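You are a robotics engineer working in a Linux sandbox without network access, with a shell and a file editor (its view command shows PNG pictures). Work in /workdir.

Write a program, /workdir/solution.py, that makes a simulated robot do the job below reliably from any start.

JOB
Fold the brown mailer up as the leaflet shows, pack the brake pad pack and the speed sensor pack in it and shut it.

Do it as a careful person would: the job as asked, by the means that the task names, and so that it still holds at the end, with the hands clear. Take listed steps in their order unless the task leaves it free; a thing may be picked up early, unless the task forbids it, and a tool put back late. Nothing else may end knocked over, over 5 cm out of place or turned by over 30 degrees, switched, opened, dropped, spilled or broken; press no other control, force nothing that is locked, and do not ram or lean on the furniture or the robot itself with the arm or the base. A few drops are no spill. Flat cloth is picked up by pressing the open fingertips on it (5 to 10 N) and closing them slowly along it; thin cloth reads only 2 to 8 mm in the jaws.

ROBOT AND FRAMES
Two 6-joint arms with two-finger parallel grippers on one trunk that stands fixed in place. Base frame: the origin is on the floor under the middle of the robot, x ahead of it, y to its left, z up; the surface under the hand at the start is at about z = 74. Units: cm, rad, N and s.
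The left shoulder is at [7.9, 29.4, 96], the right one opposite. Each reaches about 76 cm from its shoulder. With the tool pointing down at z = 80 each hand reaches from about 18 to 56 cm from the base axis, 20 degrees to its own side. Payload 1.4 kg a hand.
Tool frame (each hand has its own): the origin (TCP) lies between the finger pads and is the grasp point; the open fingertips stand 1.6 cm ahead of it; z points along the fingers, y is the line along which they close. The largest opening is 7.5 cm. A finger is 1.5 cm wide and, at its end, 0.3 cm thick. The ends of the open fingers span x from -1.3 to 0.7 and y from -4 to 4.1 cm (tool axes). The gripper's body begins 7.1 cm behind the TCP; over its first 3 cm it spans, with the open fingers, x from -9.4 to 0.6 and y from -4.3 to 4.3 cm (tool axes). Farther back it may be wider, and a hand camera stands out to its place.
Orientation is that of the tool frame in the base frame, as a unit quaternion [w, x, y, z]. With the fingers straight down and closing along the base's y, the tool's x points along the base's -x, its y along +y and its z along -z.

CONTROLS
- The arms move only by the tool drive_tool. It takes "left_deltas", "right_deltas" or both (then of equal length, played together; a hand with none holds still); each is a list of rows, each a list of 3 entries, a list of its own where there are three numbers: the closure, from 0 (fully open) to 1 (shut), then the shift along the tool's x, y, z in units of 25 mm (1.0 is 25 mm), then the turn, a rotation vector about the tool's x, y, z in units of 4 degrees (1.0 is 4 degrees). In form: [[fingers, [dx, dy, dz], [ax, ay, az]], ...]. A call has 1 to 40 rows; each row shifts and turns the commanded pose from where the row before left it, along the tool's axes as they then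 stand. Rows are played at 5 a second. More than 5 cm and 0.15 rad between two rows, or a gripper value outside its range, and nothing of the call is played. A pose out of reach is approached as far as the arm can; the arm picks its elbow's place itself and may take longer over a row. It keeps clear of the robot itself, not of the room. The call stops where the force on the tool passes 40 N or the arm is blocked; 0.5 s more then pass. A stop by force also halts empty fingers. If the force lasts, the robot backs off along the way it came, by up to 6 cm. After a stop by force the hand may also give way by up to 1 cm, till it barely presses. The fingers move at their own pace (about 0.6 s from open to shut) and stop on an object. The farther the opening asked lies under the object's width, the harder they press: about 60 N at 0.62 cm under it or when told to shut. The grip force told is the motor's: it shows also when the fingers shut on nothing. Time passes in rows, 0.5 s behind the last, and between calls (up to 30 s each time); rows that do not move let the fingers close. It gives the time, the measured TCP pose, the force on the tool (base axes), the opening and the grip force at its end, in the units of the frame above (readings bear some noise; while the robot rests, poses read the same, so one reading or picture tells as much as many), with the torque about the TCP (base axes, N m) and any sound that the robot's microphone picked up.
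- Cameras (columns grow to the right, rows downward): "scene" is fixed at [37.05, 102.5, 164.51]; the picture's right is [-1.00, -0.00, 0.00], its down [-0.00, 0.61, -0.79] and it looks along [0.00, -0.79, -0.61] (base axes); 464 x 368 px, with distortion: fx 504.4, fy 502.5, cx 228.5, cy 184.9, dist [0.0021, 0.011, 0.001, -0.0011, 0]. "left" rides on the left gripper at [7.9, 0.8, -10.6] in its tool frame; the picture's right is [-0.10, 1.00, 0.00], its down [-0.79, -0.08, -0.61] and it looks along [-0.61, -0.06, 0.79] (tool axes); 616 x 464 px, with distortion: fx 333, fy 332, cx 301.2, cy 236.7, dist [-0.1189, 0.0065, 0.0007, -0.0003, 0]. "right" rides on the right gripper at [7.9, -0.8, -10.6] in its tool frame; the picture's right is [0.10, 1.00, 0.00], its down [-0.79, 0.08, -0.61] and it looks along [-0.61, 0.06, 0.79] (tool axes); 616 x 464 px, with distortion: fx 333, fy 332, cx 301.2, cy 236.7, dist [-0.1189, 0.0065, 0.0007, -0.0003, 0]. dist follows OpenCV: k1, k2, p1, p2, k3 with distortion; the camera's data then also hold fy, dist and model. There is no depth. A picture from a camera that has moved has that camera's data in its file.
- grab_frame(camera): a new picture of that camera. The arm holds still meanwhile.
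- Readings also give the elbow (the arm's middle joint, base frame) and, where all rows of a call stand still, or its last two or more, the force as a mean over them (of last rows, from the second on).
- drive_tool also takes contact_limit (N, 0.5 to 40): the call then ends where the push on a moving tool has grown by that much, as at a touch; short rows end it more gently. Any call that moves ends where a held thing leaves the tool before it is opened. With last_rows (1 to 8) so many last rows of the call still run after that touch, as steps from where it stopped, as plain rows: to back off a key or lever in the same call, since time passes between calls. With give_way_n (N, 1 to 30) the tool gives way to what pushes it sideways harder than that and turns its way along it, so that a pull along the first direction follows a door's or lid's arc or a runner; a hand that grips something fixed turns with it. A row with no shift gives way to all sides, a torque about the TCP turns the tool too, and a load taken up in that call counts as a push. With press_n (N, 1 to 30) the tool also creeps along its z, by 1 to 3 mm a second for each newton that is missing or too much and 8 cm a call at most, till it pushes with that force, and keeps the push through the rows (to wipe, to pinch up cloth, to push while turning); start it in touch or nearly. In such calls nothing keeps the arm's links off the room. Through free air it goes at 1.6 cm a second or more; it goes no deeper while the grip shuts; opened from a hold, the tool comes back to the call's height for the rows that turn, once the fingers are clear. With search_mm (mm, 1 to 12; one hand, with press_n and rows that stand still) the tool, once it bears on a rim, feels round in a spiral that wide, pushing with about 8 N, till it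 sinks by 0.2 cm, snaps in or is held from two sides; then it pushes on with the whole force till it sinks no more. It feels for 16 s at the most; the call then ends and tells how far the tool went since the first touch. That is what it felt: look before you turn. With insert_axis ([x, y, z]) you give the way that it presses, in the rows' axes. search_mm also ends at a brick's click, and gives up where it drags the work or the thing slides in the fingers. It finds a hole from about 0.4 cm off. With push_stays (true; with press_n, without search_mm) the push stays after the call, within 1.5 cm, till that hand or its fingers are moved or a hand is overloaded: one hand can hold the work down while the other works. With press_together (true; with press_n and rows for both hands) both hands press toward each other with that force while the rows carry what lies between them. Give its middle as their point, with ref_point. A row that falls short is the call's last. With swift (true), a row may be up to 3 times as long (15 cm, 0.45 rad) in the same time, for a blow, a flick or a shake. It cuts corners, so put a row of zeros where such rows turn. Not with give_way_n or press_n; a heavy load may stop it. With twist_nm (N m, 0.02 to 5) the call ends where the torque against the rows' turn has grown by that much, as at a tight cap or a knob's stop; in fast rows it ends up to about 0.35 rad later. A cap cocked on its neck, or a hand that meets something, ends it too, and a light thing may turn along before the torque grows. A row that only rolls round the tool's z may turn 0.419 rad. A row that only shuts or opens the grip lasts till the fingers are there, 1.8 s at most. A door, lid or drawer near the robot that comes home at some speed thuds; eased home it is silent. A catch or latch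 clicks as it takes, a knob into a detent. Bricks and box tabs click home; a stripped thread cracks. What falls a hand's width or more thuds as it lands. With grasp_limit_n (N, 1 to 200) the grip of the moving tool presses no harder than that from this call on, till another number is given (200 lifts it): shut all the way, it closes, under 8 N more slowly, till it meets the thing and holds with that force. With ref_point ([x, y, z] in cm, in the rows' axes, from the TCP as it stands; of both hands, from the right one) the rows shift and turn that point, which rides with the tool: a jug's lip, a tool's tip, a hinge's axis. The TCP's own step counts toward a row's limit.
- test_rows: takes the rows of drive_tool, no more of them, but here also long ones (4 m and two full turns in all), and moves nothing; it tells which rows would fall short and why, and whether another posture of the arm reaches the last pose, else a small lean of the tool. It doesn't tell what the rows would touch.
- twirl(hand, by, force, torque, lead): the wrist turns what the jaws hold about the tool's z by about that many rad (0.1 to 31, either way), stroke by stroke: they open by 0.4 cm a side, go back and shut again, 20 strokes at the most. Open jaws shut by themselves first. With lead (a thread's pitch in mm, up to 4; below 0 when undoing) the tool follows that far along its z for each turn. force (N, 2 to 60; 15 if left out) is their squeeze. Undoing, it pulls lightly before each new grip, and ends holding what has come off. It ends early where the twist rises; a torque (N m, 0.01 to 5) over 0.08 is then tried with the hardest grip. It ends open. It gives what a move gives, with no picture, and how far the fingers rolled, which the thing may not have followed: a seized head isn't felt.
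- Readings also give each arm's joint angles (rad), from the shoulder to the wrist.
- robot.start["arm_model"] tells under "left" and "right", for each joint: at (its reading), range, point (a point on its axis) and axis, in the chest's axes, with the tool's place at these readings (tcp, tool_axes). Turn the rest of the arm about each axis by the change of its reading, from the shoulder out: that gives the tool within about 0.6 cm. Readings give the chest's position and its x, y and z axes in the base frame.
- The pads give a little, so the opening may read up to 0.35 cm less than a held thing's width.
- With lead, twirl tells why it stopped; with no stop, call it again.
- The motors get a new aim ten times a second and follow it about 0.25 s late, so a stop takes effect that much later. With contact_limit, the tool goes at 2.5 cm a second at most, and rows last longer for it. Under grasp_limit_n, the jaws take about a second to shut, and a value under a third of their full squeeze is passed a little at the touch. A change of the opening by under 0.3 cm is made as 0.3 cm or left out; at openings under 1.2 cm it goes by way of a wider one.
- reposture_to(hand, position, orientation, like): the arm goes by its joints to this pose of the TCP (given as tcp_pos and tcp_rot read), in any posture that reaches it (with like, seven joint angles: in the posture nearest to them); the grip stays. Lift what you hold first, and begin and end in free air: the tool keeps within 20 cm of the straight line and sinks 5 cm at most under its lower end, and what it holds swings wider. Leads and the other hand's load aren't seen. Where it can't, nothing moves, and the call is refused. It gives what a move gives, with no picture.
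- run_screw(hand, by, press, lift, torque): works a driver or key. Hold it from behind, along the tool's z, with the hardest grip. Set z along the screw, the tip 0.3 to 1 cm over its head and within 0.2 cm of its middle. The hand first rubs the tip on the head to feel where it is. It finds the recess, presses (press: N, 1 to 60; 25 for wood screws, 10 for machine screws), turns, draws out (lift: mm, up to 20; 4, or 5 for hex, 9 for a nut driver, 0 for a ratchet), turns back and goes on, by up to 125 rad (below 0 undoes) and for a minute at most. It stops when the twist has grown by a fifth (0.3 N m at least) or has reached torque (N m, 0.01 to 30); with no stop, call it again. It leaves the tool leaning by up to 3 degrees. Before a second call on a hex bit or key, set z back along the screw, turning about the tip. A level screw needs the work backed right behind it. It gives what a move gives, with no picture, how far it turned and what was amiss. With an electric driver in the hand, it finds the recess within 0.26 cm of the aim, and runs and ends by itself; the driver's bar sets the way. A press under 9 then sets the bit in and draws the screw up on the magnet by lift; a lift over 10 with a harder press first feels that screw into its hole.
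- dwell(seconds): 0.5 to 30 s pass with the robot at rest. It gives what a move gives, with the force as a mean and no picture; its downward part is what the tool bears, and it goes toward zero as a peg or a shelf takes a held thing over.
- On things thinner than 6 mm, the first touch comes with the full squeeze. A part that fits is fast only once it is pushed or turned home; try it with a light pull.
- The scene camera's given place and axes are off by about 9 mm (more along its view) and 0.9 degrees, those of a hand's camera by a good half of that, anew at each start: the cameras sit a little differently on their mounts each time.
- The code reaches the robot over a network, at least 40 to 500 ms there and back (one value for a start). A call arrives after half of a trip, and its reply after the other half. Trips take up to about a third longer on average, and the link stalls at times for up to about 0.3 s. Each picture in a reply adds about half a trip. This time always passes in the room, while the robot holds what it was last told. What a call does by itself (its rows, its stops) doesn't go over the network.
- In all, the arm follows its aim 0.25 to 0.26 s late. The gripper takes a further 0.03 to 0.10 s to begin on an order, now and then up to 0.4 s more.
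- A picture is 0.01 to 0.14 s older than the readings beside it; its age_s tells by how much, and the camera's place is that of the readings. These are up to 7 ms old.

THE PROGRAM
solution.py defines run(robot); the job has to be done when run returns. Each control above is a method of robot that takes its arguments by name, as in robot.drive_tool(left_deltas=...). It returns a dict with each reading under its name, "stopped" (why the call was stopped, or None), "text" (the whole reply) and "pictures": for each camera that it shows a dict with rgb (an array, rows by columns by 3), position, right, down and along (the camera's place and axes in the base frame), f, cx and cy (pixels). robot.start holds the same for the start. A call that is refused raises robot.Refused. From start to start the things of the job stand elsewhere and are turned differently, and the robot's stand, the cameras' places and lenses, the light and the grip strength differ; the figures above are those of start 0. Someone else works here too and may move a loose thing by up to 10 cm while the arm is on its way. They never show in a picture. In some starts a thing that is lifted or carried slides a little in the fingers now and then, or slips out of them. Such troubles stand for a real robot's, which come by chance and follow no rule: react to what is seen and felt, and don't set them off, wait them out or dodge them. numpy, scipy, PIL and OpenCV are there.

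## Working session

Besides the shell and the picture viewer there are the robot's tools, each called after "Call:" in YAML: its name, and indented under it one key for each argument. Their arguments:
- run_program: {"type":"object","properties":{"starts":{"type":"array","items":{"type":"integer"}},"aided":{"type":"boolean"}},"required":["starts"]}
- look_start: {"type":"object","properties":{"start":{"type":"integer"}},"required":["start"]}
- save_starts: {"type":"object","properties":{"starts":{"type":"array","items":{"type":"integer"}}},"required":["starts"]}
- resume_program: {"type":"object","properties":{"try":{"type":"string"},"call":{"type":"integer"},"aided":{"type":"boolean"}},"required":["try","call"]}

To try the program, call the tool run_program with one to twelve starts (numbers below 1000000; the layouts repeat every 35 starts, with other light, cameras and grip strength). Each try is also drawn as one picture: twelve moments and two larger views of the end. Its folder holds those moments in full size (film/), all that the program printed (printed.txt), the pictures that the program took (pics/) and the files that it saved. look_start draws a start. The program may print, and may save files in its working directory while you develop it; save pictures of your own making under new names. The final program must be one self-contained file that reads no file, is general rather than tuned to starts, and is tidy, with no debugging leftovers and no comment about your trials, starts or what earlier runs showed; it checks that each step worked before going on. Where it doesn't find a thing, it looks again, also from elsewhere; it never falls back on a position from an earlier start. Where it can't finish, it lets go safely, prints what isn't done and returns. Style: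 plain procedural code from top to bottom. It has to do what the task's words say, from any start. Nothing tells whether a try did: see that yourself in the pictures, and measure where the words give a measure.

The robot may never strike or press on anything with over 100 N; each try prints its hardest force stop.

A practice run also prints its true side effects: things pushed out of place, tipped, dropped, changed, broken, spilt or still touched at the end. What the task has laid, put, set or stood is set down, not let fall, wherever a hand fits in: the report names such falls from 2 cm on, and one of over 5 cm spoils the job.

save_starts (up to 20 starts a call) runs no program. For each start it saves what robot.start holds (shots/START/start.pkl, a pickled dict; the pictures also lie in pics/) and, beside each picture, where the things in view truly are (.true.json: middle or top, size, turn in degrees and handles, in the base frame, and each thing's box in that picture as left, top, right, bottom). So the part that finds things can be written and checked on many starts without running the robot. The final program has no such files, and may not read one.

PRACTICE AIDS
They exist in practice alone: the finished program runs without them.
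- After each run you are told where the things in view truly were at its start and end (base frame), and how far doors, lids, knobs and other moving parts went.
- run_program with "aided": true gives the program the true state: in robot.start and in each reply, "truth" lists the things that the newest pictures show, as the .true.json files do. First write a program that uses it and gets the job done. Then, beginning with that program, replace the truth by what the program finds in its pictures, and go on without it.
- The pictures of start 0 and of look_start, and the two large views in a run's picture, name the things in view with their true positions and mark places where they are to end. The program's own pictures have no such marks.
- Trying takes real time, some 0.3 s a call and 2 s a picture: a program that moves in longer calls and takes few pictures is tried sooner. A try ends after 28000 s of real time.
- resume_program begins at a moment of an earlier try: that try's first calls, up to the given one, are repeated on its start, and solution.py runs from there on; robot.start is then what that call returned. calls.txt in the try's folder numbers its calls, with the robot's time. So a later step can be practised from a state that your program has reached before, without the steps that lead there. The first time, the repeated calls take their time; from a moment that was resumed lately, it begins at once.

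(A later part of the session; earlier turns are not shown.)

Call:
run_program:
  starts: [1025,1026,1027,1029,1030,1031,1032,1033,1034,1042]
  aided: true

```text
start 1025: the program ran to its end; ended at 1410 s after 667 calls; force stops 1, the hardest at 40 N; side effects: none; picture: runs/144_start1025/film.png
truly, at the start (base frame, cm): brown mailer middle [35.9, -4.0, 74.1], turned -82.0 degrees; brake pad pack middle [31.2, 25.1, 74.8], turned 37.0 degrees; brown mailer inside top [36.3, -4.0, 74.3], turned -82.0 degrees; speed sensor pack middle [54.0, -39.9, 74.8], turned -1.0 degrees; brown mailer left front ear middle [25.9, 6.1, 74.1], turned to -0.0 degrees (shut 90.0, open 0.0); brown mailer left outer wall middle [34.1, 8.1, 74.1], turned to -0.0 degrees (shut 90.0, open 0.0); brown mailer left wall top middle [33.6, 11.3, 74.1], turned to 0.0 degrees (shut 90.0, open 0.0); brown mailer front wall middle [27.4, -5.3, 74.1], turned to 0.0 degrees (shut 90.0, open 0.0); brown mailer left inner wall middle [33.1, 14.4, 74.1], turned to 0.0 degrees (shut 90.0, open 0.0); brown mailer right front ear middle [29.2, -16.6, 74.1], turned to -0.0 degrees (shut 90.0, open 0.0); brown mailer left back ear middle [42.5, 8.6, 74.1], turned to 0.0 degrees (shut 90.0, open 0.0); brown mailer right outer wall middle [37.7, -16.1, 74.1], turned to -0.0 degrees (shut 90.0, open 0.0); brown mailer right wall top middle [38.2, -19.3, 74.1], turned to 0.0 degrees (shut 90.0, open 0.0); brown mailer back wall middle [44.4, -2.8, 74.1], turned to -0.0 degrees (shut 90.0, open 0.0); brown mailer right inner wall middle [38.6, -22.5, 74.1], turned to 0.0 degrees (shut 90.0, open 0.0); brown mailer right back ear middle [45.9, -14.2, 74.1], turned to 0.0 degrees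 (shut 90.0, open 0.0)
truly, at the end (base frame, cm): brown mailer left wall top middle [39.8, 9.4, 80.0], turned to 82.2 degrees (shut 90.0, open 0.0); brown mailer right wall top middle [40.7, -8.6, 80.0], turned to 81.4 degrees (shut 90.0, open 0.0); brown mailer left outer wall middle [39.8, 9.8, 77.1], turned to 89.6 degrees (shut 90.0, open 0.0); brown mailer left lid wing middle [39.8, 8.6, 77.9], turned to 91.3 degrees (shut 90.0, open 0.0); brown mailer left inner wall middle [39.8, 9.1, 77.2], turned to 97.0 degrees (shut 90.0, open 0.0); brown mailer right outer wall middle [40.8, -8.9, 77.1], turned to 89.6 degrees (shut 90.0, open 0.0); brown mailer right lid wing middle [40.6, -7.7, 77.9], turned to 92.5 degrees (shut 90.0, open 0.0); brown mailer right inner wall middle [40.7, -8.2, 77.2], turned to 97.8 degrees (shut 90.0, open 0.0); brown mailer lid middle [40.3, 0.4, 80.0], turned to 88.6 degrees (shut 90.0, open 0.0); brown mailer tuck flap middle [34.9, 0.1, 77.5], turned to 91.0 degrees (shut 90.0, open 0.0); brown mailer front wall middle [34.6, 0.1, 77.0], turned to 89.4 degrees (shut 90.0, open 0.0); brown mailer back wall middle [45.9, 0.7, 77.1], turned to 90.9 degrees (shut 90.0, open 0.0)
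truly, parts that move: brown mailer left front ear turns from 90 (shut) to 0 (open) degrees: -0 at the start, -16.5 to 167.1 on the way, 89.5 at the end; brown mailer left outer wall turns from 90 (shut) to 0 (open) degrees: -0 at the start, -2.1 to 90.5 on the way, 89.6 at the end; brown mailer left wall top turns from 90 (shut) to 0 (open) degrees: 0 at the start, -1.5 to 99.5 on the way, 82.2 at the end; brown mailer front wall turns from 90 (shut) to 0 (open) degrees: 0 at the start, -10.9 to 143.8 on the way, 89.4 at the end; brown mailer left inner wall turns from 90 (shut) to 0 (open) degrees: 0 at the start, -1.6 to 97.5 on the way, 97 at the end; brown mailer right front ear turns from 90 (shut) to 0 (open) degrees: -0 at the start, -16.5 to 172 on the way, 89.5 at the end; brown mailer left back ear turns from 90 (shut) to 0 (open) degrees: 0 at the start, 0 to 158.3 on the way, 89.5 at the end; brown mailer right outer wall turns from 90 (shut) to 0 (open) degrees: -0 at the start, -0.2 to 90.5 on the way, 89.6 at the end
pack the speed sensor pack: the pack has moved

start 1026: the program ran to its end; ended at 1412 s after 704 calls; force stops 1, the hardest at 40 N; side effects: none; picture: runs/144_start1026/film.png
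truly, at the start (base frame, cm): brown mailer middle [42.0, -9.7, 74.1], turned -89.0 degrees; brake pad pack middle [57.9, 17.4, 74.8], turned 6.0 degrees; brown mailer inside top [42.4, -9.7, 74.3], turned -89.0 degrees; speed sensor pack middle [52.7, -36.0, 74.8], turned 84.0 degrees; folded riding shorts middle [43.8, 74.0, 76.4], turned -89.0 degrees; brown mailer right inner wall middle [42.2, -28.3, 74.1], turned to 0.0 degrees (shut 90.0, open 0.0); folded riding shorts middle [43.1, 74.3, 74.8], turned -91.0 degrees; brown mailer right front ear middle [33.7, -21.3, 74.1], turned to -0.0 degrees (shut 90.0, open 0.0); brown mailer right wall top middle [42.2, -25.2, 74.1], turned to 0.0 degrees (shut 90.0, open 0.0); brown mailer right outer wall middle [42.2, -21.9, 74.1], turned to -0.0 degrees (shut 90.0, open 0.0); brown mailer left inner wall middle [41.8, 9.0, 74.1], turned to 0.0 degrees (shut 90.0, open 0.0)
truly, at the end (base frame, cm): brown mailer left wall top middle [40.1, 9.2, 80.0], turned to 80.7 degrees (shut 90.0, open 0.0); brown mailer right wall top middle [39.6, -8.8, 80.0], turned to 81.8 degrees (shut 90.0, open 0.0); brown mailer left outer wall middle [40.1, 9.6, 77.1], turned to 89.6 degrees (shut 90.0, open 0.0); brown mailer right outer wall middle [39.6, -9.1, 77.1], turned to 89.6 degrees (shut 90.0, open 0.0); brown mailer left lid wing middle [40.1, 8.4, 77.6], turned to 91.2 degrees (shut 90.0, open 0.0); brown mailer left inner wall middle [40.1, 8.8, 77.2], turned to 98.5 degrees (shut 90.0, open 0.0); brown mailer right inner wall middle [39.6, -8.4, 77.2], turned to 97.4 degrees (shut 90.0, open 0.0); brown mailer right lid wing middle [39.7, -7.9, 77.6], turned to 92.2 degrees (shut 90.0, open 0.0); brown mailer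 lid middle [39.9, 0.2, 79.8], turned to 90.9 degrees (shut 90.0, open 0.0); brown mailer tuck flap middle [34.5, 0.3, 77.0], turned to 88.6 degrees (shut 90.0, open 0.0); brown mailer front wall middle [34.2, 0.4, 77.0], turned to 89.4 degrees (shut 90.0, open 0.0); brown mailer back wall middle [45.5, 0.1, 77.1], turned to 91.0 degrees (shut 90.0, open 0.0)
truly, parts that move: brown mailer right inner wall turns from 90 (shut) to 0 (open) degrees: 0 at the start, 0 to 108.1 on the way, 97.4 at the end; brown mailer right front ear turns from 90 (shut) to 0 (open) degrees: -0 at the start, -11.5 to 166.9 on the way, 89.5 at the end; brown mailer right wall top turns from 90 (shut) to 0 (open) degrees: 0 at the start, -1.2 to 99.1 on the way, 81.8 at the end; brown mailer right outer wall turns from 90 (shut) to 0 (open) degrees: -0 at the start, -1.2 to 90.5 on the way, 89.6 at the end; brown mailer left inner wall turns from 90 (shut) to 0 (open) degrees: 0 at the start, 0 to 110.7 on the way, 98.5 at the end; brown mailer left front ear turns from 90 (shut) to 0 (open) degrees: -0 at the start, -11.5 to 164.8 on the way, 89.5 at the end; brown mailer left wall top turns from 90 (shut) to 0 (open) degrees: 0 at the start, 0 to 99.6 on the way, 80.7 at the end; brown mailer left outer wall turns from 90 (shut) to 0 (open) degrees: -0 at the start, -0.6 to 90.5 on the way, 89.6 at the end

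start 1027: the program ran to its end; ended at 1435 s after 652 calls; force stops 1, the hardest at 40 N; side effects: none; picture: runs/144_start1027/film.png
truly, at the start (base frame, cm): brown mailer middle [44.7, -10.4, 74.1], turned 6.0 degrees; brake pad pack middle [41.2, 39.2, 74.8], turned -28.0 degrees; brown mailer inside top [44.7, -10.0, 74.3], turned 6.0 degrees; speed sensor pack middle [44.1, -31.5, 74.8], turned -56.0 degrees; brown mailer left front ear middle [34.2, -20.0, 74.1], turned to -0.0 degrees (shut 90.0, open 0.0); brown mailer left outer wall middle [32.5, -11.7, 74.1], turned to -0.0 degrees (shut 90.0, open 0.0); brown mailer left wall top middle [29.3, -12.1, 74.1], turned to 0.0 degrees (shut 90.0, open 0.0); brown mailer front wall middle [45.6, -18.9, 74.1], turned to 0.0 degrees (shut 90.0, open 0.0); brown mailer left inner wall middle [26.1, -12.4, 74.1], turned to 0.0 degrees (shut 90.0, open 0.0); brown mailer left back ear middle [32.4, -3.3, 74.1], turned to 0.0 degrees (shut 90.0, open 0.0); brown mailer back wall middle [43.8, -1.9, 74.1], turned to -0.0 degrees (shut 90.0, open 0.0); brown mailer right front ear middle [57.0, -17.6, 74.1], turned to -0.0 degrees (shut 90.0, open 0.0); brown mailer right outer wall middle [56.9, -9.1, 74.1], turned to -0.0 degrees (shut 90.0, open 0.0); brown mailer left lid wing middle [32.6, 5.4, 74.1], turned to 0.0 degrees (shut 90.0, open 0.0); brown mailer lid middle [42.9, 6.4, 74.1], turned to -0.0 degrees (shut 90.0, open 0.0); brown mailer right back ear middle [55.2, -0.8, 74.1], turned to 0.0 degrees (shut 90.0, open 0.0)
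truly, at the end (base frame, cm): brown mailer left wall top middle [40.2, 8.9, 80.0], turned to 80.8 degrees (shut 90.0, open 0.0); brown mailer right wall top middle [39.7, -9.1, 80.0], turned to 86.4 degrees (shut 90.0, open 0.0); brown mailer left outer wall middle [40.3, 9.3, 77.1], turned to 89.6 degrees (shut 90.0, open 0.0); brown mailer left inner wall middle [40.2, 8.6, 77.2], turned to 98.4 degrees (shut 90.0, open 0.0); brown mailer left lid wing middle [40.3, 8.0, 77.6], turned to 93.2 degrees (shut 90.0, open 0.0); brown mailer right outer wall middle [39.7, -9.4, 77.1], turned to 89.5 degrees (shut 90.0, open 0.0); brown mailer right inner wall middle [39.7, -8.7, 77.1], turned to 92.9 degrees (shut 90.0, open 0.0); brown mailer right lid wing middle [39.8, -8.1, 77.6], turned to 93.2 degrees (shut 90.0, open 0.0); brown mailer lid middle [40.0, -0.1, 79.7], turned to 91.3 degrees (shut 90.0, open 0.0); brown mailer front wall middle [34.3, 0.1, 77.0], turned to 89.4 degrees (shut 90.0, open 0.0); brown mailer tuck flap middle [34.6, 0.1, 76.9], turned to 88.5 degrees (shut 90.0, open 0.0); brown mailer back wall middle [45.6, -0.2, 77.1], turned to 91.1 degrees (shut 90.0, open 0.0)
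truly, parts that move: brown mailer left front ear turns from 90 (shut) to 0 (open) degrees: -0 at the start, -26.3 to 170 on the way, 89.5 at the end; brown mailer left outer wall turns from 90 (shut) to 0 (open) degrees: -0 at the start, -1.2 to 90.5 on the way, 89.6 at the end; brown mailer left wall top turns from 90 (shut) to 0 (open) degrees: 0 at the start, 0 to 99.5 on the way, 80.8 at the end; brown mailer front wall turns from 90 (shut) to 0 (open) degrees: 0 at the start, -9.2 to 147.3 on the way, 89.4 at the end; brown mailer left inner wall turns from 90 (shut) to 0 (open) degrees: 0 at the start, 0 to 107.3 on the way, 98.4 at the end; brown mailer left back ear turns from 90 (shut) to 0 (open) degrees: 0 at the start, -0.2 to 155.7 on the way, 89.5 at the end; brown mailer back wall turns from 90 (shut) to 0 (open) degrees: -0 at the start, -0.1 to 135.5 on the way, 91.1 at the end; brown mailer right front ear turns from 90 (shut) to 0 (open) degrees: -0 at the start, -26.3 to 172 on the way, 89.5 at the end

start 1029: the program ran to its end; ended at 1281 s after 710 calls; force stops 0; side effects: none; picture: runs/144_start1029/film.png
truly, at the start (base frame, cm): brown mailer middle [48.8, 8.5, 74.1], turned -155.0 degrees; brake pad pack middle [40.3, 27.3, 74.8], turned 148.0 degrees; brown mailer inside top [49.0, 8.2, 74.3], turned -155.0 degrees; speed sensor pack middle [44.1, -21.9, 74.8], turned -3.0 degrees; brown mailer right front ear middle [34.8, 11.3, 74.1], turned to -0.0 degrees (shut 90.0, open 0.0); brown mailer front wall middle [45.2, 16.3, 74.1], turned to 0.0 degrees (shut 90.0, open 0.0); brown mailer right outer wall middle [37.7, 3.4, 74.1], turned to -0.0 degrees (shut 90.0, open 0.0); brown mailer right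 wall top middle [34.8, 2.0, 74.1], turned to 0.0 degrees (shut 90.0, open 0.0); brown mailer right inner wall middle [31.9, 0.7, 74.1], turned to 0.0 degrees (shut 90.0, open 0.0); brown mailer left front ear middle [55.7, 21.0, 74.1], turned to -0.0 degrees (shut 90.0, open 0.0); brown mailer right back ear middle [42.0, -3.9, 74.1], turned to 0.0 degrees (shut 90.0, open 0.0); brown mailer back wall middle [52.4, 0.8, 74.1], turned to -0.0 degrees (shut 90.0, open 0.0); brown mailer left outer wall middle [59.9, 13.7, 74.1], turned to -0.0 degrees (shut 90.0, open 0.0); brown mailer left wall top middle [62.8, 15.1, 74.1], turned to 0.0 degrees (shut 90.0, open 0.0); brown mailer left inner wall middle [65.7, 16.4, 74.1], turned to 0.0 degrees (shut 90.0, open 0.0); brown mailer left back ear middle [62.8, 5.8, 74.1], turned to 0.0 degrees (shut 90.0, open 0.0)
truly, at the end (base frame, cm): brown mailer left wall top middle [40.1, 9.3, 80.0], turned to 80.8 degrees (shut 90.0, open 0.0); brown mailer right wall top middle [40.9, -8.7, 80.0], turned to 81.3 degrees (shut 90.0, open 0.0); brown mailer left outer wall middle [40.1, 9.6, 77.1], turned to 89.6 degrees (shut 90.0, open 0.0); brown mailer left lid wing middle [40.2, 8.4, 77.7], turned to 92.4 degrees (shut 90.0, open 0.0); brown mailer left inner wall middle [40.1, 8.9, 77.2], turned to 98.4 degrees (shut 90.0, open 0.0); brown mailer right outer wall middle [40.9, -9.0, 77.1], turned to 89.6 degrees (shut 90.0, open 0.0); brown mailer right lid wing middle [40.9, -7.8, 77.7], turned to 92.3 degrees (shut 90.0, open 0.0); brown mailer right inner wall middle [40.9, -8.3, 77.2], turned to 97.9 degrees (shut 90.0, open 0.0); brown mailer lid middle [40.6, 0.3, 79.9], turned to 89.9 degrees (shut 90.0, open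 0.0); brown mailer tuck flap middle [35.1, 0.1, 77.2], turned to 89.7 degrees (shut 90.0, open 0.0); brown mailer front wall middle [34.8, 0.1, 77.0], turned to 89.4 degrees (shut 90.0, open 0.0); brown mailer back wall middle [46.1, 0.6, 77.1], turned to 91.0 degrees (shut 90.0, open 0.0)
truly, parts that move: brown mailer right front ear turns from 90 (shut) to 0 (open) degrees: -0 at the start, -13.7 to 168.5 on the way, 89.5 at the end; brown mailer front wall turns from 90 (shut) to 0 (open) degrees: 0 at the start, -10.2 to 142.9 on the way, 89.4 at the end; brown mailer right outer wall turns from 90 (shut) to 0 (open) degrees: -0 at the start, -1.3 to 90.5 on the way, 89.6 at the end; brown mailer right wall top turns from 90 (shut) to 0 (open) degrees: 0 at the start, -1.1 to 99.2 on the way, 81.3 at the end; brown mailer right inner wall turns from 90 (shut) to 0 (open) degrees: 0 at the start, 0 to 110.4 on the way, 97.9 at the end; brown mailer left front ear turns from 90 (shut) to 0 (open) degrees: -0 at the start, -13.7 to 169.6 on the way, 89.5 at the end; brown mailer right back ear turns from 90 (shut) to 0 (open) degrees: 0 at the start, -0.1 to 155.6 on the way, 89.5 at the end; brown mailer back wall turns from 90 (shut) to 0 (open) degrees: -0 at the start, -0 to 135.5 on the way, 91 at the end
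set the speed sensor pack aside: the fingers did not close on the pack

start 1030: the program ran to its end; ended at 1527 s after 717 calls; force stops 0; side effects: none; picture: runs/144_start1030/film.png
truly, at the start (base frame, cm): brown mailer middle [37.4, -19.6, 74.1], turned -140.0 degrees; brake pad pack middle [56.8, 2.9, 74.8], turned 11.0 degrees; brown mailer inside top [37.6, -19.9, 74.3], turned -140.0 degrees; speed sensor pack middle [23.9, -45.9, 74.8], turned -55.0 degrees; brown mailer right back ear middle [34.0, -33.5, 74.1], turned to 0.0 degrees (shut 90.0, open 0.0); brown mailer right inner wall middle [23.1, -31.6, 74.1], turned to 0.0 degrees (shut 90.0, open 0.0); brown mailer right wall top middle [25.5, -29.6, 74.1], turned to 0.0 degrees (shut 90.0, open 0.0); brown mailer right outer wall middle [28.0, -27.5, 74.1], turned to -0.0 degrees (shut 90.0, open 0.0); brown mailer right lid wing middle [40.4, -39.3, 74.1], turned to 0.0 degrees (shut 90.0, open 0.0); brown mailer right front ear middle [23.2, -20.5, 74.1], turned to -0.0 degrees (shut 90.0, open 0.0); brown mailer back wall middle [42.9, -26.2, 74.1], turned to -0.0 degrees (shut 90.0, open 0.0); brown mailer lid middle [48.2, -32.6, 74.1], turned to -0.0 degrees (shut 90.0, open 0.0); brown mailer front wall middle [31.9, -13.1, 74.1], turned to 0.0 degrees (shut 90.0, open 0.0); brown mailer tuck flap middle [53.4, -38.8, 74.1], turned to -0.0 degrees (shut 90.0, open 0.0); brown mailer left back ear middle [51.6, -18.7, 74.1], turned to 0.0 degrees (shut 90.0, open 0.0); brown mailer left lid wing middle [56.2, -26.1, 74.1], turned to 0.0 degrees (shut 90.0, open 0.0)
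truly, at the end (base frame, cm): brown mailer right wall top middle [40.1, -14.0, 80.0], turned to 81.7 degrees (shut 90.0, open 0.0); brown mailer right outer wall middle [40.1, -14.3, 77.1], turned to 89.6 degrees (shut 90.0, open 0.0); brown mailer right lid wing middle [40.2, -13.1, 77.6], turned to 92.5 degrees (shut 90.0, open 0.0); brown mailer right inner wall middle [40.1, -13.6, 77.2], turned to 97.6 degrees (shut 90.0, open 0.0); brown mailer left wall top middle [41.2, 4.0, 80.0], turned to 82.3 degrees (shut 90.0, open 0.0); brown mailer left outer wall middle [41.3, 4.4, 77.1], turned to 89.6 degrees (shut 90.0, open 0.0); brown mailer lid middle [40.7, -5.0, 79.7], turned to 91.3 degrees (shut 90.0, open 0.0); brown mailer left inner wall middle [41.2, 3.7, 77.2], turned to 96.9 degrees (shut 90.0, open 0.0); brown mailer left lid wing middle [41.2, 3.1, 77.6], turned to 92.8 degrees (shut 90.0, open 0.0); brown mailer front wall middle [35.0, -4.6, 77.0], turned to 89.4 degrees (shut 90.0, open 0.0); brown mailer tuck flap middle [35.3, -4.6, 76.9], turned to 88.3 degrees (shut 90.0, open 0.0); brown mailer back wall middle [46.3, -5.3, 77.1], turned to 91.1 degrees (shut 90.0, open 0.0); leaflet middle [65.2, -52.1, 87.3], turned -135.0 degrees
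truly, parts that move: brown mailer right back ear turns from 90 (shut) to 0 (open) degrees: 0 at the start, -0.2 to 152 on the way, 89.5 at the end; brown mailer right inner wall turns from 90 (shut) to 0 (open) degrees: 0 at the start, 0 to 111.4 on the way, 97.6 at the end; brown mailer right wall top turns from 90 (shut) to 0 (open) degrees: 0 at the start, 0 to 99.3 on the way, 81.7 at the end; brown mailer right outer wall turns from 90 (shut) to 0 (open) degrees: -0 at the start, -1.3 to 90.5 on the way, 89.6 at the end; brown mailer right lid wing turns from 90 (shut) to 0 (open) degrees: 0 at the start, 0 to 162.9 on the way, 92.5 at the end; brown mailer right front ear turns from 90 (shut) to 0 (open) degrees: -0 at the start, -21.6 to 168.7 on the way, 89.5 at the end; brown mailer back wall turns from 90 (shut) to 0 (open) degrees: -0 at the start, -0 to 135.1 on the way, 91.1 at the end; brown mailer lid turns from 90 (shut) to 0 (open) degrees: -0 at the start, -3.7 to 91.5 on the way, 91.3 at the end
set the brake pad pack aside: the right hand was held up

start 1031: the program ran to its end; ended at 1685 s after 779 calls; force stops 0; side effects: none; picture: runs/144_start1031/film.png
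truly, at the start (base frame, cm): brown mailer middle [39.9, -3.4, 74.1], turned -119.0 degrees; brake pad pack middle [46.4, 26.5, 74.8], turned 48.0 degrees; brown mailer inside top [40.3, -3.5, 74.3], turned -119.0 degrees; speed sensor pack middle [28.6, -32.4, 74.8], turned -78.0 degrees; brown mailer right wall top middle [32.4, -16.9, 74.1], turned to 0.0 degrees (shut 90.0, open 0.0); brown mailer right outer wall middle [34.0, -14.1, 74.1], turned to -0.0 degrees (shut 90.0, open 0.0); brown mailer right inner wall middle [30.9, -19.7, 74.1], turned to 0.0 degrees (shut 90.0, open 0.0); brown mailer right front ear middle [27.0, -9.3, 74.1], turned to -0.0 degrees (shut 90.0, open 0.0); brown mailer right back ear middle [41.8, -17.5, 74.1], turned to 0.0 degrees (shut 90.0, open 0.0); brown mailer front wall middle [32.5, 0.8, 74.1], turned to 0.0 degrees (shut 90.0, open 0.0); brown mailer back wall middle [47.4, -7.5, 74.1], turned to -0.0 degrees (shut 90.0, open 0.0); brown mailer right lid wing middle [49.9, -20.6, 74.1], turned to 0.0 degrees (shut 90.0, open 0.0); brown mailer lid middle [54.8, -11.5, 74.1], turned to -0.0 degrees (shut 90.0, open 0.0); brown mailer left front ear middle [38.1, 10.8, 74.1], turned to -0.0 degrees (shut 90.0, open 0.0); brown mailer left outer wall middle [45.8, 7.4, 74.1], turned to -0.0 degrees (shut 90.0, open 0.0); brown mailer left back ear middle [52.8, 2.6, 74.1], turned to 0.0 degrees (shut 90.0, open 0.0)
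truly, at the end (base frame, cm): brown mailer left wall top middle [40.1, 9.3, 80.0], turned to 80.8 degrees (shut 90.0, open 0.0); brown mailer right wall top middle [40.0, -8.8, 80.0], turned to 82.6 degrees (shut 90.0, open 0.0); brown mailer left outer wall middle [40.1, 9.6, 77.1], turned to 89.6 degrees (shut 90.0, open 0.0); brown mailer left inner wall middle [40.1, 8.9, 77.2], turned to 98.4 degrees (shut 90.0, open 0.0); brown mailer left lid wing middle [40.1, 8.4, 77.6], turned to 92.8 degrees (shut 90.0, open 0.0); brown mailer right outer wall middle [40.0, -9.1, 77.1], turned to 89.6 degrees (shut 90.0, open 0.0); brown mailer right inner wall middle [40.0, -8.4, 77.2], turned to 96.6 degrees (shut 90.0, open 0.0); brown mailer right lid wing middle [40.1, -7.9, 77.6], turned to 92.4 degrees (shut 90.0, open 0.0); brown mailer lid middle [40.1, 0.3, 79.8], turned to 90.9 degrees (shut 90.0, open 0.0); brown mailer front wall middle [34.4, 0.3, 77.0], turned to 89.4 degrees (shut 90.0, open 0.0); brown mailer back wall middle [45.7, 0.2, 77.1], turned to 91.0 degrees (shut 90.0, open 0.0); leaflet middle [75.1, 9.5, 87.3], turned -79.0 degrees
truly, parts that move: brown mailer right wall top turns from 90 (shut) to 0 (open) degrees: 0 at the start, -0.9 to 99.2 on the way, 82.6 at the end; brown mailer right outer wall turns from 90 (shut) to 0 (open) degrees: -0 at the start, -1.3 to 90.5 on the way, 89.6 at the end; brown mailer right inner wall turns from 90 (shut) to 0 (open) degrees: 0 at the start, 0 to 109.9 on the way, 96.6 at the end; brown mailer right front ear turns from 90 (shut) to 0 (open) degrees: -0 at the start, -20.1 to 170.4 on the way, 89.5 at the end; brown mailer right back ear turns from 90 (shut) to 0 (open) degrees: 0 at the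 start, -0.2 to 152.6 on the way, 89.5 at the end; brown mailer front wall turns from 90 (shut) to 0 (open) degrees: 0 at the start, -9 to 145.2 on the way, 89.4 at the end; brown mailer back wall turns from 90 (shut) to 0 (open) degrees: -0 at the start, -0 to 135.6 on the way, 91 at the end; brown mailer right lid wing turns from 90 (shut) to 0 (open) degrees: 0 at the start, 0 to 162.2 on the way, 92.4 at the end

start 1032: the program ran to its end; ended at 1422 s after 676 calls; force stops 0; side effects: none; picture: runs/144_start1032/film.png
truly, at the start (base frame, cm): brown mailer middle [36.0, 2.6, 74.1], turned -81.0 degrees; brake pad pack middle [48.6, 31.4, 74.8], turned -123.0 degrees; brown mailer inside top [36.4, 2.7, 74.3], turned -81.0 degrees; speed sensor pack middle [46.2, -37.2, 74.8], turned -73.0 degrees; brown mailer right front ear middle [29.5, -10.1, 74.1], turned to -0.0 degrees (shut 90.0, open 0.0); brown mailer left outer wall middle [34.1, 14.7, 74.1], turned to -0.0 degrees (shut 90.0, open 0.0); brown mailer left front ear middle [25.9, 12.6, 74.1], turned to -0.0 degrees (shut 90.0, open 0.0); brown mailer right wall top middle [38.4, -12.7, 74.1], turned to 0.0 degrees (shut 90.0, open 0.0); brown mailer right outer wall middle [37.9, -9.5, 74.1], turned to -0.0 degrees (shut 90.0, open 0.0); brown mailer right inner wall middle [38.9, -15.8, 74.1], turned to 0.0 degrees (shut 90.0, open 0.0); brown mailer left wall top middle [33.6, 17.9, 74.1], turned to 0.0 degrees (shut 90.0, open 0.0); brown mailer front wall middle [27.6, 1.3, 74.1], turned to 0.0 degrees (shut 90.0, open 0.0); brown mailer left inner wall middle [33.1, 21.0, 74.1], turned to 0.0 degrees (shut 90.0, open 0.0); brown mailer left back ear middle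 [42.5, 15.3, 74.1], turned to 0.0 degrees (shut 90.0, open 0.0); brown mailer back wall middle [44.5, 3.9, 74.1], turned to -0.0 degrees (shut 90.0, open 0.0); brown mailer right back ear middle [46.1, -7.4, 74.1], turned to 0.0 degrees (shut 90.0, open 0.0)
truly, at the end (base frame, cm): brown mailer right wall top middle [40.6, -8.6, 80.0], turned to 82.5 degrees (shut 90.0, open 0.0); brown mailer left wall top middle [40.3, 9.5, 80.0], turned to 84.0 degrees (shut 90.0, open 0.0); brown mailer right outer wall middle [40.6, -8.9, 77.1], turned to 89.6 degrees (shut 90.0, open 0.0); brown mailer left outer wall middle [40.3, 9.8, 77.1], turned to 89.5 degrees (shut 90.0, open 0.0); brown mailer right lid wing middle [40.6, -7.7, 77.7], turned to 92.7 degrees (shut 90.0, open 0.0); brown mailer right inner wall middle [40.6, -8.2, 77.2], turned to 96.8 degrees (shut 90.0, open 0.0); brown mailer left lid wing middle [40.4, 8.5, 77.7], turned to 92.5 degrees (shut 90.0, open 0.0); brown mailer left inner wall middle [40.3, 9.1, 77.2], turned to 95.3 degrees (shut 90.0, open 0.0); brown mailer lid middle [40.5, 0.4, 79.9], turned to 90.0 degrees (shut 90.0, open 0.0); brown mailer tuck flap middle [35.1, 0.4, 77.2], turned to 89.5 degrees (shut 90.0, open 0.0); brown mailer front wall middle [34.8, 0.3, 77.0], turned to 89.4 degrees (shut 90.0, open 0.0); brown mailer back wall middle [46.1, 0.5, 77.1], turned to 91.0 degrees (shut 90.0, open 0.0); leaflet middle [71.5, -17.5, 87.3], turned -98.0 degrees
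truly, parts that move: brown mailer right front ear turns from 90 (shut) to 0 (open) degrees: -0 at the start, -17.2 to 172 on the way, 89.5 at the end; brown mailer left outer wall turns from 90 (shut) to 0 (open) degrees: -0 at the start, -2.9 to 90.5 on the way, 89.5 at the end; brown mailer left front ear turns from 90 (shut) to 0 (open) degrees: -0 at the start, -17.2 to 166 on the way, 89.5 at the end; brown mailer right wall top turns from 90 (shut) to 0 (open) degrees: 0 at the start, -0.9 to 98.4 on the way, 82.5 at the end; brown mailer right outer wall turns from 90 (shut) to 0 (open) degrees: -0 at the start, -0.1 to 90.8 on the way, 89.6 at the end; brown mailer right inner wall turns from 90 (shut) to 0 (open) degrees: 0 at the start, 0 to 109.6 on the way, 96.8 at the end; brown mailer left wall top turns from 90 (shut) to 0 (open) degrees: 0 at the start, -2 to 99.6 on the way, 84 at the end; brown mailer front wall turns from 90 (shut) to 0 (open) degrees: 0 at the start, -9.3 to 144.3 on the way, 89.4 at the end

start 1033: the program ran to its end; ended at 1381 s after 648 calls; force stops 0; side effects: none; picture: runs/144_start1033/film.png
truly, at the start (base frame, cm): brown mailer middle [39.9, 7.2, 74.1], turned 1.0 degrees; brake pad pack middle [30.4, 42.9, 74.8], turned -112.0 degrees; brown mailer inside top [39.9, 7.6, 74.3], turned 1.0 degrees; speed sensor pack middle [40.2, -24.1, 74.8], turned -63.0 degrees; brown mailer left lid wing middle [29.3, 24.0, 74.1], turned to 0.0 degrees (shut 90.0, open 0.0); brown mailer lid middle [39.6, 24.1, 74.1], turned to -0.0 degrees (shut 90.0, open 0.0); brown mailer left back ear middle [28.3, 15.4, 74.1], turned to 0.0 degrees (shut 90.0, open 0.0); brown mailer back wall middle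 [39.8, 15.8, 74.1], turned to -0.0 degrees (shut 90.0, open 0.0); brown mailer left front ear middle [28.6, -1.5, 74.1], turned to -0.0 degrees (shut 90.0, open 0.0); brown mailer front wall middle [40.1, -1.3, 74.1], turned to 0.0 degrees (shut 90.0, open 0.0); brown mailer tuck flap middle [39.4, 32.2, 74.1], turned to -0.0 degrees (shut 90.0, open 0.0); brown mailer left outer wall middle [27.7, 6.9, 74.1], turned to -0.0 degrees (shut 90.0, open 0.0); brown mailer right lid wing middle [49.9, 24.4, 74.1], turned to 0.0 degrees (shut 90.0, open 0.0); brown mailer left wall top middle [24.5, 6.9, 74.1], turned to -0.0 degrees (shut 90.0, open 0.0); brown mailer right back ear middle [51.2, 15.8, 74.1], turned to 0.0 degrees (shut 90.0, open 0.0); brown mailer left inner wall middle [21.3, 6.8, 74.1], turned to -0.0 degrees (shut 90.0, open 0.0)
truly, at the end (base frame, cm): brown mailer left wall top middle [40.7, 9.2, 80.0], turned to 80.7 degrees (shut 90.0, open 0.0); brown mailer right wall top middle [40.9, -8.8, 80.0], turned to 82.1 degrees (shut 90.0, open 0.0); brown mailer left outer wall middle [40.7, 9.5, 77.1], turned to 89.6 degrees (shut 90.0, open 0.0); brown mailer left lid wing middle [40.7, 8.4, 77.8], turned to 90.5 degrees (shut 90.0, open 0.0); brown mailer left inner wall middle [40.7, 8.8, 77.2], turned to 98.5 degrees (shut 90.0, open 0.0); brown mailer right outer wall middle [41.0, -9.2, 77.1], turned to 89.6 degrees (shut 90.0, open 0.0); brown mailer right lid wing middle [40.9, -8.0, 77.8], turned to 90.5 degrees (shut 90.0, open 0.0); brown mailer right inner wall middle [40.9, -8.4, 77.2], turned to 97.1 degrees (shut 90.0, open 0.0); brown mailer lid middle [40.9, 0.2, 79.9], turned to 89.4 degrees (shut 90.0, open 0.0); brown mailer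 tuck flap middle [35.4, 0.1, 77.3], turned to 90.2 degrees (shut 90.0, open 0.0); brown mailer front wall middle [35.1, 0.1, 77.0], turned to 89.4 degrees (shut 90.0, open 0.0); brown mailer back wall middle [46.4, 0.3, 77.1], turned to 90.9 degrees (shut 90.0, open 0.0)
truly, parts that move: brown mailer left lid wing turns from 90 (shut) to 0 (open) degrees: 0 at the start, 0 to 159.6 on the way, 90.5 at the end; brown mailer lid turns from 90 (shut) to 0 (open) degrees: -0 at the start, -2.5 to 91.5 on the way, 89.4 at the end; brown mailer left back ear turns from 90 (shut) to 0 (open) degrees: 0 at the start, 0 to 158.1 on the way, 89.5 at the end; brown mailer back wall turns from 90 (shut) to 0 (open) degrees: -0 at the start, -0.1 to 135.3 on the way, 90.9 at the end; brown mailer left front ear turns from 90 (shut) to 0 (open) degrees: -0 at the start, -24.9 to 171.5 on the way, 89.5 at the end; brown mailer front wall turns from 90 (shut) to 0 (open) degrees: 0 at the start, -9 to 147.1 on the way, 89.4 at the end; brown mailer tuck flap turns from 90 (shut) to 0 (open) degrees: -0 at the start, -0 to 135.3 on the way, 90.2 at the end; brown mailer left outer wall turns from 90 (shut) to 0 (open) degrees: -0 at the start, -1.5 to 90.5 on the way, 89.6 at the end

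start 1034: the program ran to its end; ended at 1595 s after 692 calls; force stops 0; side effects: none; picture: runs/144_start1034/film.png
truly, at the start (base frame, cm): brown mailer middle [36.9, 1.4, 74.1], turned -64.0 degrees; brake pad pack middle [37.2, 26.0, 74.8], turned 124.0 degrees; brown mailer inside top [37.2, 1.6, 74.3], turned -64.0 degrees; speed sensor pack middle [43.1, -28.3, 74.8], turned 129.0 degrees; brown mailer left outer wall middle [31.5, 12.4, 74.1], turned to -0.0 degrees (shut 90.0, open 0.0); brown mailer left wall top middle [30.1, 15.3, 74.1], turned to 0.0 degrees (shut 90.0, open 0.0); brown mailer right front ear middle [34.3, -12.6, 74.1], turned to -0.0 degrees (shut 90.0, open 0.0); brown mailer left inner wall middle [28.8, 18.2, 74.1], turned to 0.0 degrees (shut 90.0, open 0.0); brown mailer left front ear middle [24.3, 8.1, 74.1], turned to -0.0 degrees (shut 90.0, open 0.0); brown mailer left back ear middle [39.5, 15.4, 74.1], turned to 0.0 degrees (shut 90.0, open 0.0); brown mailer right wall top middle [43.6, -12.6, 74.1], turned to 0.0 degrees (shut 90.0, open 0.0); brown mailer right inner wall middle [45.0, -15.4, 74.1], turned to 0.0 degrees (shut 90.0, open 0.0); brown mailer right outer wall middle [42.2, -9.6, 74.1], turned to -0.0 degrees (shut 90.0, open 0.0); brown mailer front wall middle [29.2, -2.3, 74.1], turned to 0.0 degrees (shut 90.0, open 0.0); brown mailer back wall middle [44.6, 5.1, 74.1], turned to -0.0 degrees (shut 90.0, open 0.0); brown mailer left lid wing middle [47.7, 18.1, 74.1], turned to 0.0 degrees (shut 90.0, open 0.0)
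truly, at the end (base frame, cm): brown mailer left wall top middle [39.8, 9.4, 80.0], turned to 82.2 degrees (shut 90.0, open 0.0); brown mailer right wall top middle [39.8, -8.7, 80.0], turned to 82.7 degrees (shut 90.0, open 0.0); brown mailer left outer wall middle [39.8, 9.7, 77.1], turned to 89.6 degrees (shut 90.0, open 0.0); brown mailer left inner wall middle [39.8, 9.0, 77.2], turned to 97.0 degrees (shut 90.0, open 0.0); brown mailer left lid wing middle [39.8, 8.4, 77.6], turned to 93.6 degrees (shut 90.0, open 0.0); brown mailer right outer wall middle [39.8, -9.0, 77.1], turned to 89.6 degrees (shut 90.0, open 0.0); brown mailer right inner wall middle [39.8, -8.3, 77.2], turned to 96.6 degrees (shut 90.0, open 0.0); brown mailer right lid wing middle [39.9, -7.7, 77.6], turned to 92.7 degrees (shut 90.0, open 0.0); brown mailer lid middle [39.9, 0.4, 79.7], turned to 91.2 degrees (shut 90.0, open 0.0); brown mailer tuck flap middle [34.4, 0.3, 77.0], turned to 88.4 degrees (shut 90.0, open 0.0); brown mailer front wall middle [34.1, 0.3, 77.0], turned to 89.4 degrees (shut 90.0, open 0.0); brown mailer back wall middle [45.4, 0.4, 77.1], turned to 91.0 degrees (shut 90.0, open 0.0); leaflet middle [76.1, 11.5, 87.3], turned -100.0 degrees
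truly, parts that move: brown mailer left outer wall turns from 90 (shut) to 0 (open) degrees: -0 at the start, -9.4 to 90.5 on the way, 89.6 at the end; brown mailer left wall top turns from 90 (shut) to 0 (open) degrees: 0 at the start, -1.7 to 99.6 on the way, 82.2 at the end; brown mailer right front ear turns from 90 (shut) to 0 (open) degrees: -0 at the start, -17.6 to 172 on the way, 89.5 at the end; brown mailer left inner wall turns from 90 (shut) to 0 (open) degrees: 0 at the start, -1.4 to 103.6 on the way, 97 at the end; brown mailer left front ear turns from 90 (shut) to 0 (open) degrees: -0 at the start, -17.6 to 167.8 on the way, 89.5 at the end; brown mailer left back ear turns from 90 (shut) to 0 (open) degrees: 0 at the start, 0 to 149 on the way, 89.5 at the end; brown mailer right wall top turns from 90 (shut) to 0 (open) degrees: 0 at the start, -1.3 to 99 on the way, 82.7 at the end; brown mailer right inner wall turns from 90 (shut) to 0 (open) degrees: 0 at the start, 0 to 98.9 on the way, 96.6 at the end

start 1042: the program ran to its end; ended at 1402 s after 758 calls; force stops 0; side effects: none; picture: runs/144_start1042/film.png
truly, at the start (base frame, cm): brown mailer middle [45.6, -26.8, 74.1], turned 140.0 degrees; brake pad pack middle [52.7, -5.6, 74.8], turned -168.0 degrees; brown mailer inside top [45.4, -27.2, 74.3], turned 140.0 degrees; speed sensor pack middle [14.5, -46.7, 74.8], turned -48.0 degrees; brown mailer tuck flap middle [29.5, -45.9, 74.1], turned to -0.0 degrees (shut 90.0, open 0.0); brown mailer lid middle [34.7, -39.8, 74.1], turned to -0.0 degrees (shut 90.0, open 0.0); leaflet middle [51.6, -60.0, 87.3], turned -149.0 degrees; brown mailer left lid wing middle [42.5, -46.5, 74.1], turned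 to 0.0 degrees (shut 90.0, open 0.0); brown mailer right lid wing middle [26.7, -33.1, 74.1], turned to 0.0 degrees (shut 90.0, open 0.0); brown mailer back wall middle [40.1, -33.4, 74.1], turned to -0.0 degrees (shut 90.0, open 0.0); brown mailer left back ear middle [48.9, -40.7, 74.1], turned to 0.0 degrees (shut 90.0, open 0.0)
truly, at the end (base frame, cm): brown mailer right wall top middle [41.1, -14.1, 80.0], turned to 83.0 degrees (shut 90.0, open 0.0); brown mailer right outer wall middle [41.0, -14.4, 77.1], turned to 89.6 degrees (shut 90.0, open 0.0); brown mailer right lid wing middle [41.2, -13.2, 77.6], turned to 91.7 degrees (shut 90.0, open 0.0); brown mailer right inner wall middle [41.1, -13.7, 77.2], turned to 96.2 degrees (shut 90.0, open 0.0); brown mailer left wall top middle [43.1, 3.9, 80.0], turned to 80.5 degrees (shut 90.0, open 0.0); brown mailer lid middle [42.1, -5.1, 79.7], turned to 91.0 degrees (shut 90.0, open 0.0); brown mailer left outer wall middle [43.1, 4.2, 77.1], turned to 89.6 degrees (shut 90.0, open 0.0); brown mailer left inner wall middle [43.0, 3.5, 77.2], turned to 98.7 degrees (shut 90.0, open 0.0); brown mailer left lid wing middle [43.0, 2.9, 77.6], turned to 93.8 degrees (shut 90.0, open 0.0); brown mailer tuck flap middle [36.7, -4.5, 77.0], turned to 89.2 degrees (shut 90.0, open 0.0); brown mailer front wall middle [36.4, -4.5, 77.0], turned to 89.3 degrees (shut 90.0, open 0.0); brown mailer back wall middle [47.6, -5.7, 77.1], turned to 91.1 degrees (shut 90.0, open 0.0); leaflet middle [51.6, -60.0, 87.3], turned -149.0 degrees
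truly, parts that move: brown mailer tuck flap turns from 90 (shut) to 0 (open) degrees: -0 at the start, -0 to 149.6 on the way, 89.2 at the end; brown mailer lid turns from 90 (shut) to 0 (open) degrees: -0 at the start, -4.1 to 91.5 on the way, 91 at the end; brown mailer left lid wing turns from 90 (shut) to 0 (open) degrees: 0 at the start, 0 to 165.1 on the way, 93.8 at the end; brown mailer right lid wing turns from 90 (shut) to 0 (open) degrees: 0 at the start, 0 to 162.3 on the way, 91.7 at the end; brown mailer back wall turns from 90 (shut) to 0 (open) degrees: -0 at the start, -0.1 to 136.6 on the way, 91.1 at the end; brown mailer left back ear turns from 90 (shut) to 0 (open) degrees: 0 at the start, -0.9 to 156.1 on the way, 89.5 at the end; brown mailer right inner wall turns from 90 (shut) to 0 (open) degrees: 0 at the start, 0 to 110.6 on the way, 96.2 at the end; brown mailer right wall top turns from 90 (shut) to 0 (open) degrees: 0 at the start, 0 to 97.9 on the way, 83 at the end
```

```bash
cd /workdir; cat sm.py | head -20; for r in 1025 1026 1027 1030; do echo == $r; grep -A1 -E "STOP.*(force|blocked|reach)|LOST|!" runs/144_start$r/log.txt | grep -v "^--" | cut -c1-230; done; tail -8 runs/144_start1025/log.txt | cut -c1-200;  tail -8 runs/144_start1033/log.txt | cut -c1-200
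```

```text
import sys,glob,re
for pre in sys.argv[1:]:
  for d in sorted(glob.glob('/workdir/runs/%s*'%pre)):
    try: L=open(d+'/log.txt').read().replace('np.float64','').replace('array','').split('\n')
    except: continue
    out=[]; last=''; plan=''; worst=0
    for l in L:
        w=l.split()
        if len(w)<2: continue
        if w[1].startswith('obs'):
            if 'LOST' in l: out.append('LOST@'+w[1][3:])
            m=re.search(r'err\[(.*?)\](.*)',l)
            if m:
                e=[abs(float(x)) for x in m.group(1).split()]; last=re.sub(r'cpu\d+','',m.group(2)).strip()
                if max(e[0],e[1],e[2]/3)>1.6: out.append('ERR%s@%s'%(e,w[1][3:]))
        elif w[1]=='plan':
            if float(w[3])<.35: out.append('p%s'%w[3])
        elif w[1]=='MARK':
            if '_' in w[2]: out.append('#%s %s\n  '%(w[2],w[0]))
            else: out.append('%s{%s}%s;'%(''.join(x[:4] for x in w[2:-2] if x not in('the','a')),last[:70],w[-1])); last=''
== 1025
t321 STOP row 23 (left hand): the force on the tool passed its limit at 40 N (the reading 
t321   at left [40.1  2.5 74.7] [3.2 8.5 0.7] q [-0.4  0.9  1.6  0.5 -0.5  0.8] F [ 1.4 -0.5  0.4] want [  0.   0. -20.] adings are from after the stop); the commanded pose is now the measured one
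t1005 ! pack the speed sensor pack: the pack has moved
t1015  obs464 lr 0.92  [ 40.6  -0.  -88.3] err[ 0.7 -0.   0.1]  
== 1026
t330 STOP row 23 (left hand): the force on the tool passed its limit at 40 N (the reading 
t330   at left [41.8  2.2 74.9] [3.2 8.7 0.9] q [-0.4  0.9  1.5  0.5 -0.5  0.8] F [0.8 0.1 0.8] want [  0.   0. -20.] adings are from after the stop); the commanded pose is now the measured one
== 1027
t278 STOP row 23 (left hand): the force on the tool passed its limit at 40 N (the reading 
t278   at left [42.5  2.8 74.7] [3.5 8.  0.7] q [-0.4  1.   1.5  0.6 -0.5  0.8] F [ 0.5 -0.4  1.9] want [  0.   0. -20.] adings are from after the stop); the commanded pose is now the measured one
== 1030
t63 ! set the brake pad pack aside: the right hand was held up
t64 STOP  ["ached as far as the arm can: row 1 (row 1: the arm would meet the robot's body; short by 1.0 cm and 0.035 rad)"]
t73  pack brake LOST ([28.4, -52.1, 75.8], -49.0)
t80  pack brake (array([ 28.2, -52.6,  73.9]), 129, np.float64(1.7), np.float64(0.17)) ([28.4, -52.1, 75.8], -49.0)
t1325  obs618 lr 0.96  [ 41.1   0.1 -90. ] err[ 0.6 -0.  -0.3]  
t1342 STOP row 1 (left hand): the held thing left the tool 
t1351 STOP row 1 (left hand): the held thing left the tool 
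t1396  obs662 lr 0.92  [ 40.8   0.5 -87.3] err[ 0.5  0.  -0.3]  
t1396 MARK shut the lid call 662
t1396 DONE shut_lid front=90 back=90 lid=85 tuck=91 fe+=90 be+=90 wing+=91 outer+=90 top+=82 inner+=98 fe-=90 be-=90 wing-=90 outer-=90 top-=82 inner-=98
t1396 MARK shut_lid call 664
t1409   TRUE end [ 40.3   0.4 -87. ] front?=90 back?=91 lid?=88 tuck?=91 fe+=90 be+=90 wing+=92 outer+=90 top+=81 inner+=98 fe-=90 be-=90 wing-=91 outer-=90 top-=82 inner-=97
t1319 STOP row 4 (right hand): the held thing left the tool 
t1325 STOP row 4 (right hand): the held thing left the tool 
t1332 STOP row 1 (right hand): the held thing left the tool 
t1367  obs643 lr 0.81  [ 40.8  -0.1 -89.4] err[-0.1 -0.3 -0.2] wing-=86/90 wing+=85/90 lid=85/89 
t1367 MARK shut the lid call 643
t1367 DONE shut_lid front=90 back=90 lid=85 tuck=84 fe+=90 be+=90 wing+=85 outer+=90 top+=82 inner+=98 fe-=90 be-=90 wing-=86 outer-=90 top-=82 inner-=98
t1367 MARK shut_lid call 645
t1380   TRUE end [ 40.8   0.2 -89.2] front?=90 back?=91 lid=89 tuck?=84 fe+=90 be+=90 wing+=90 outer+=90 top+=82 inner+=97 fe-=90 be-=90 wing-=90 outer-=90 top-=81 inner-=98
```

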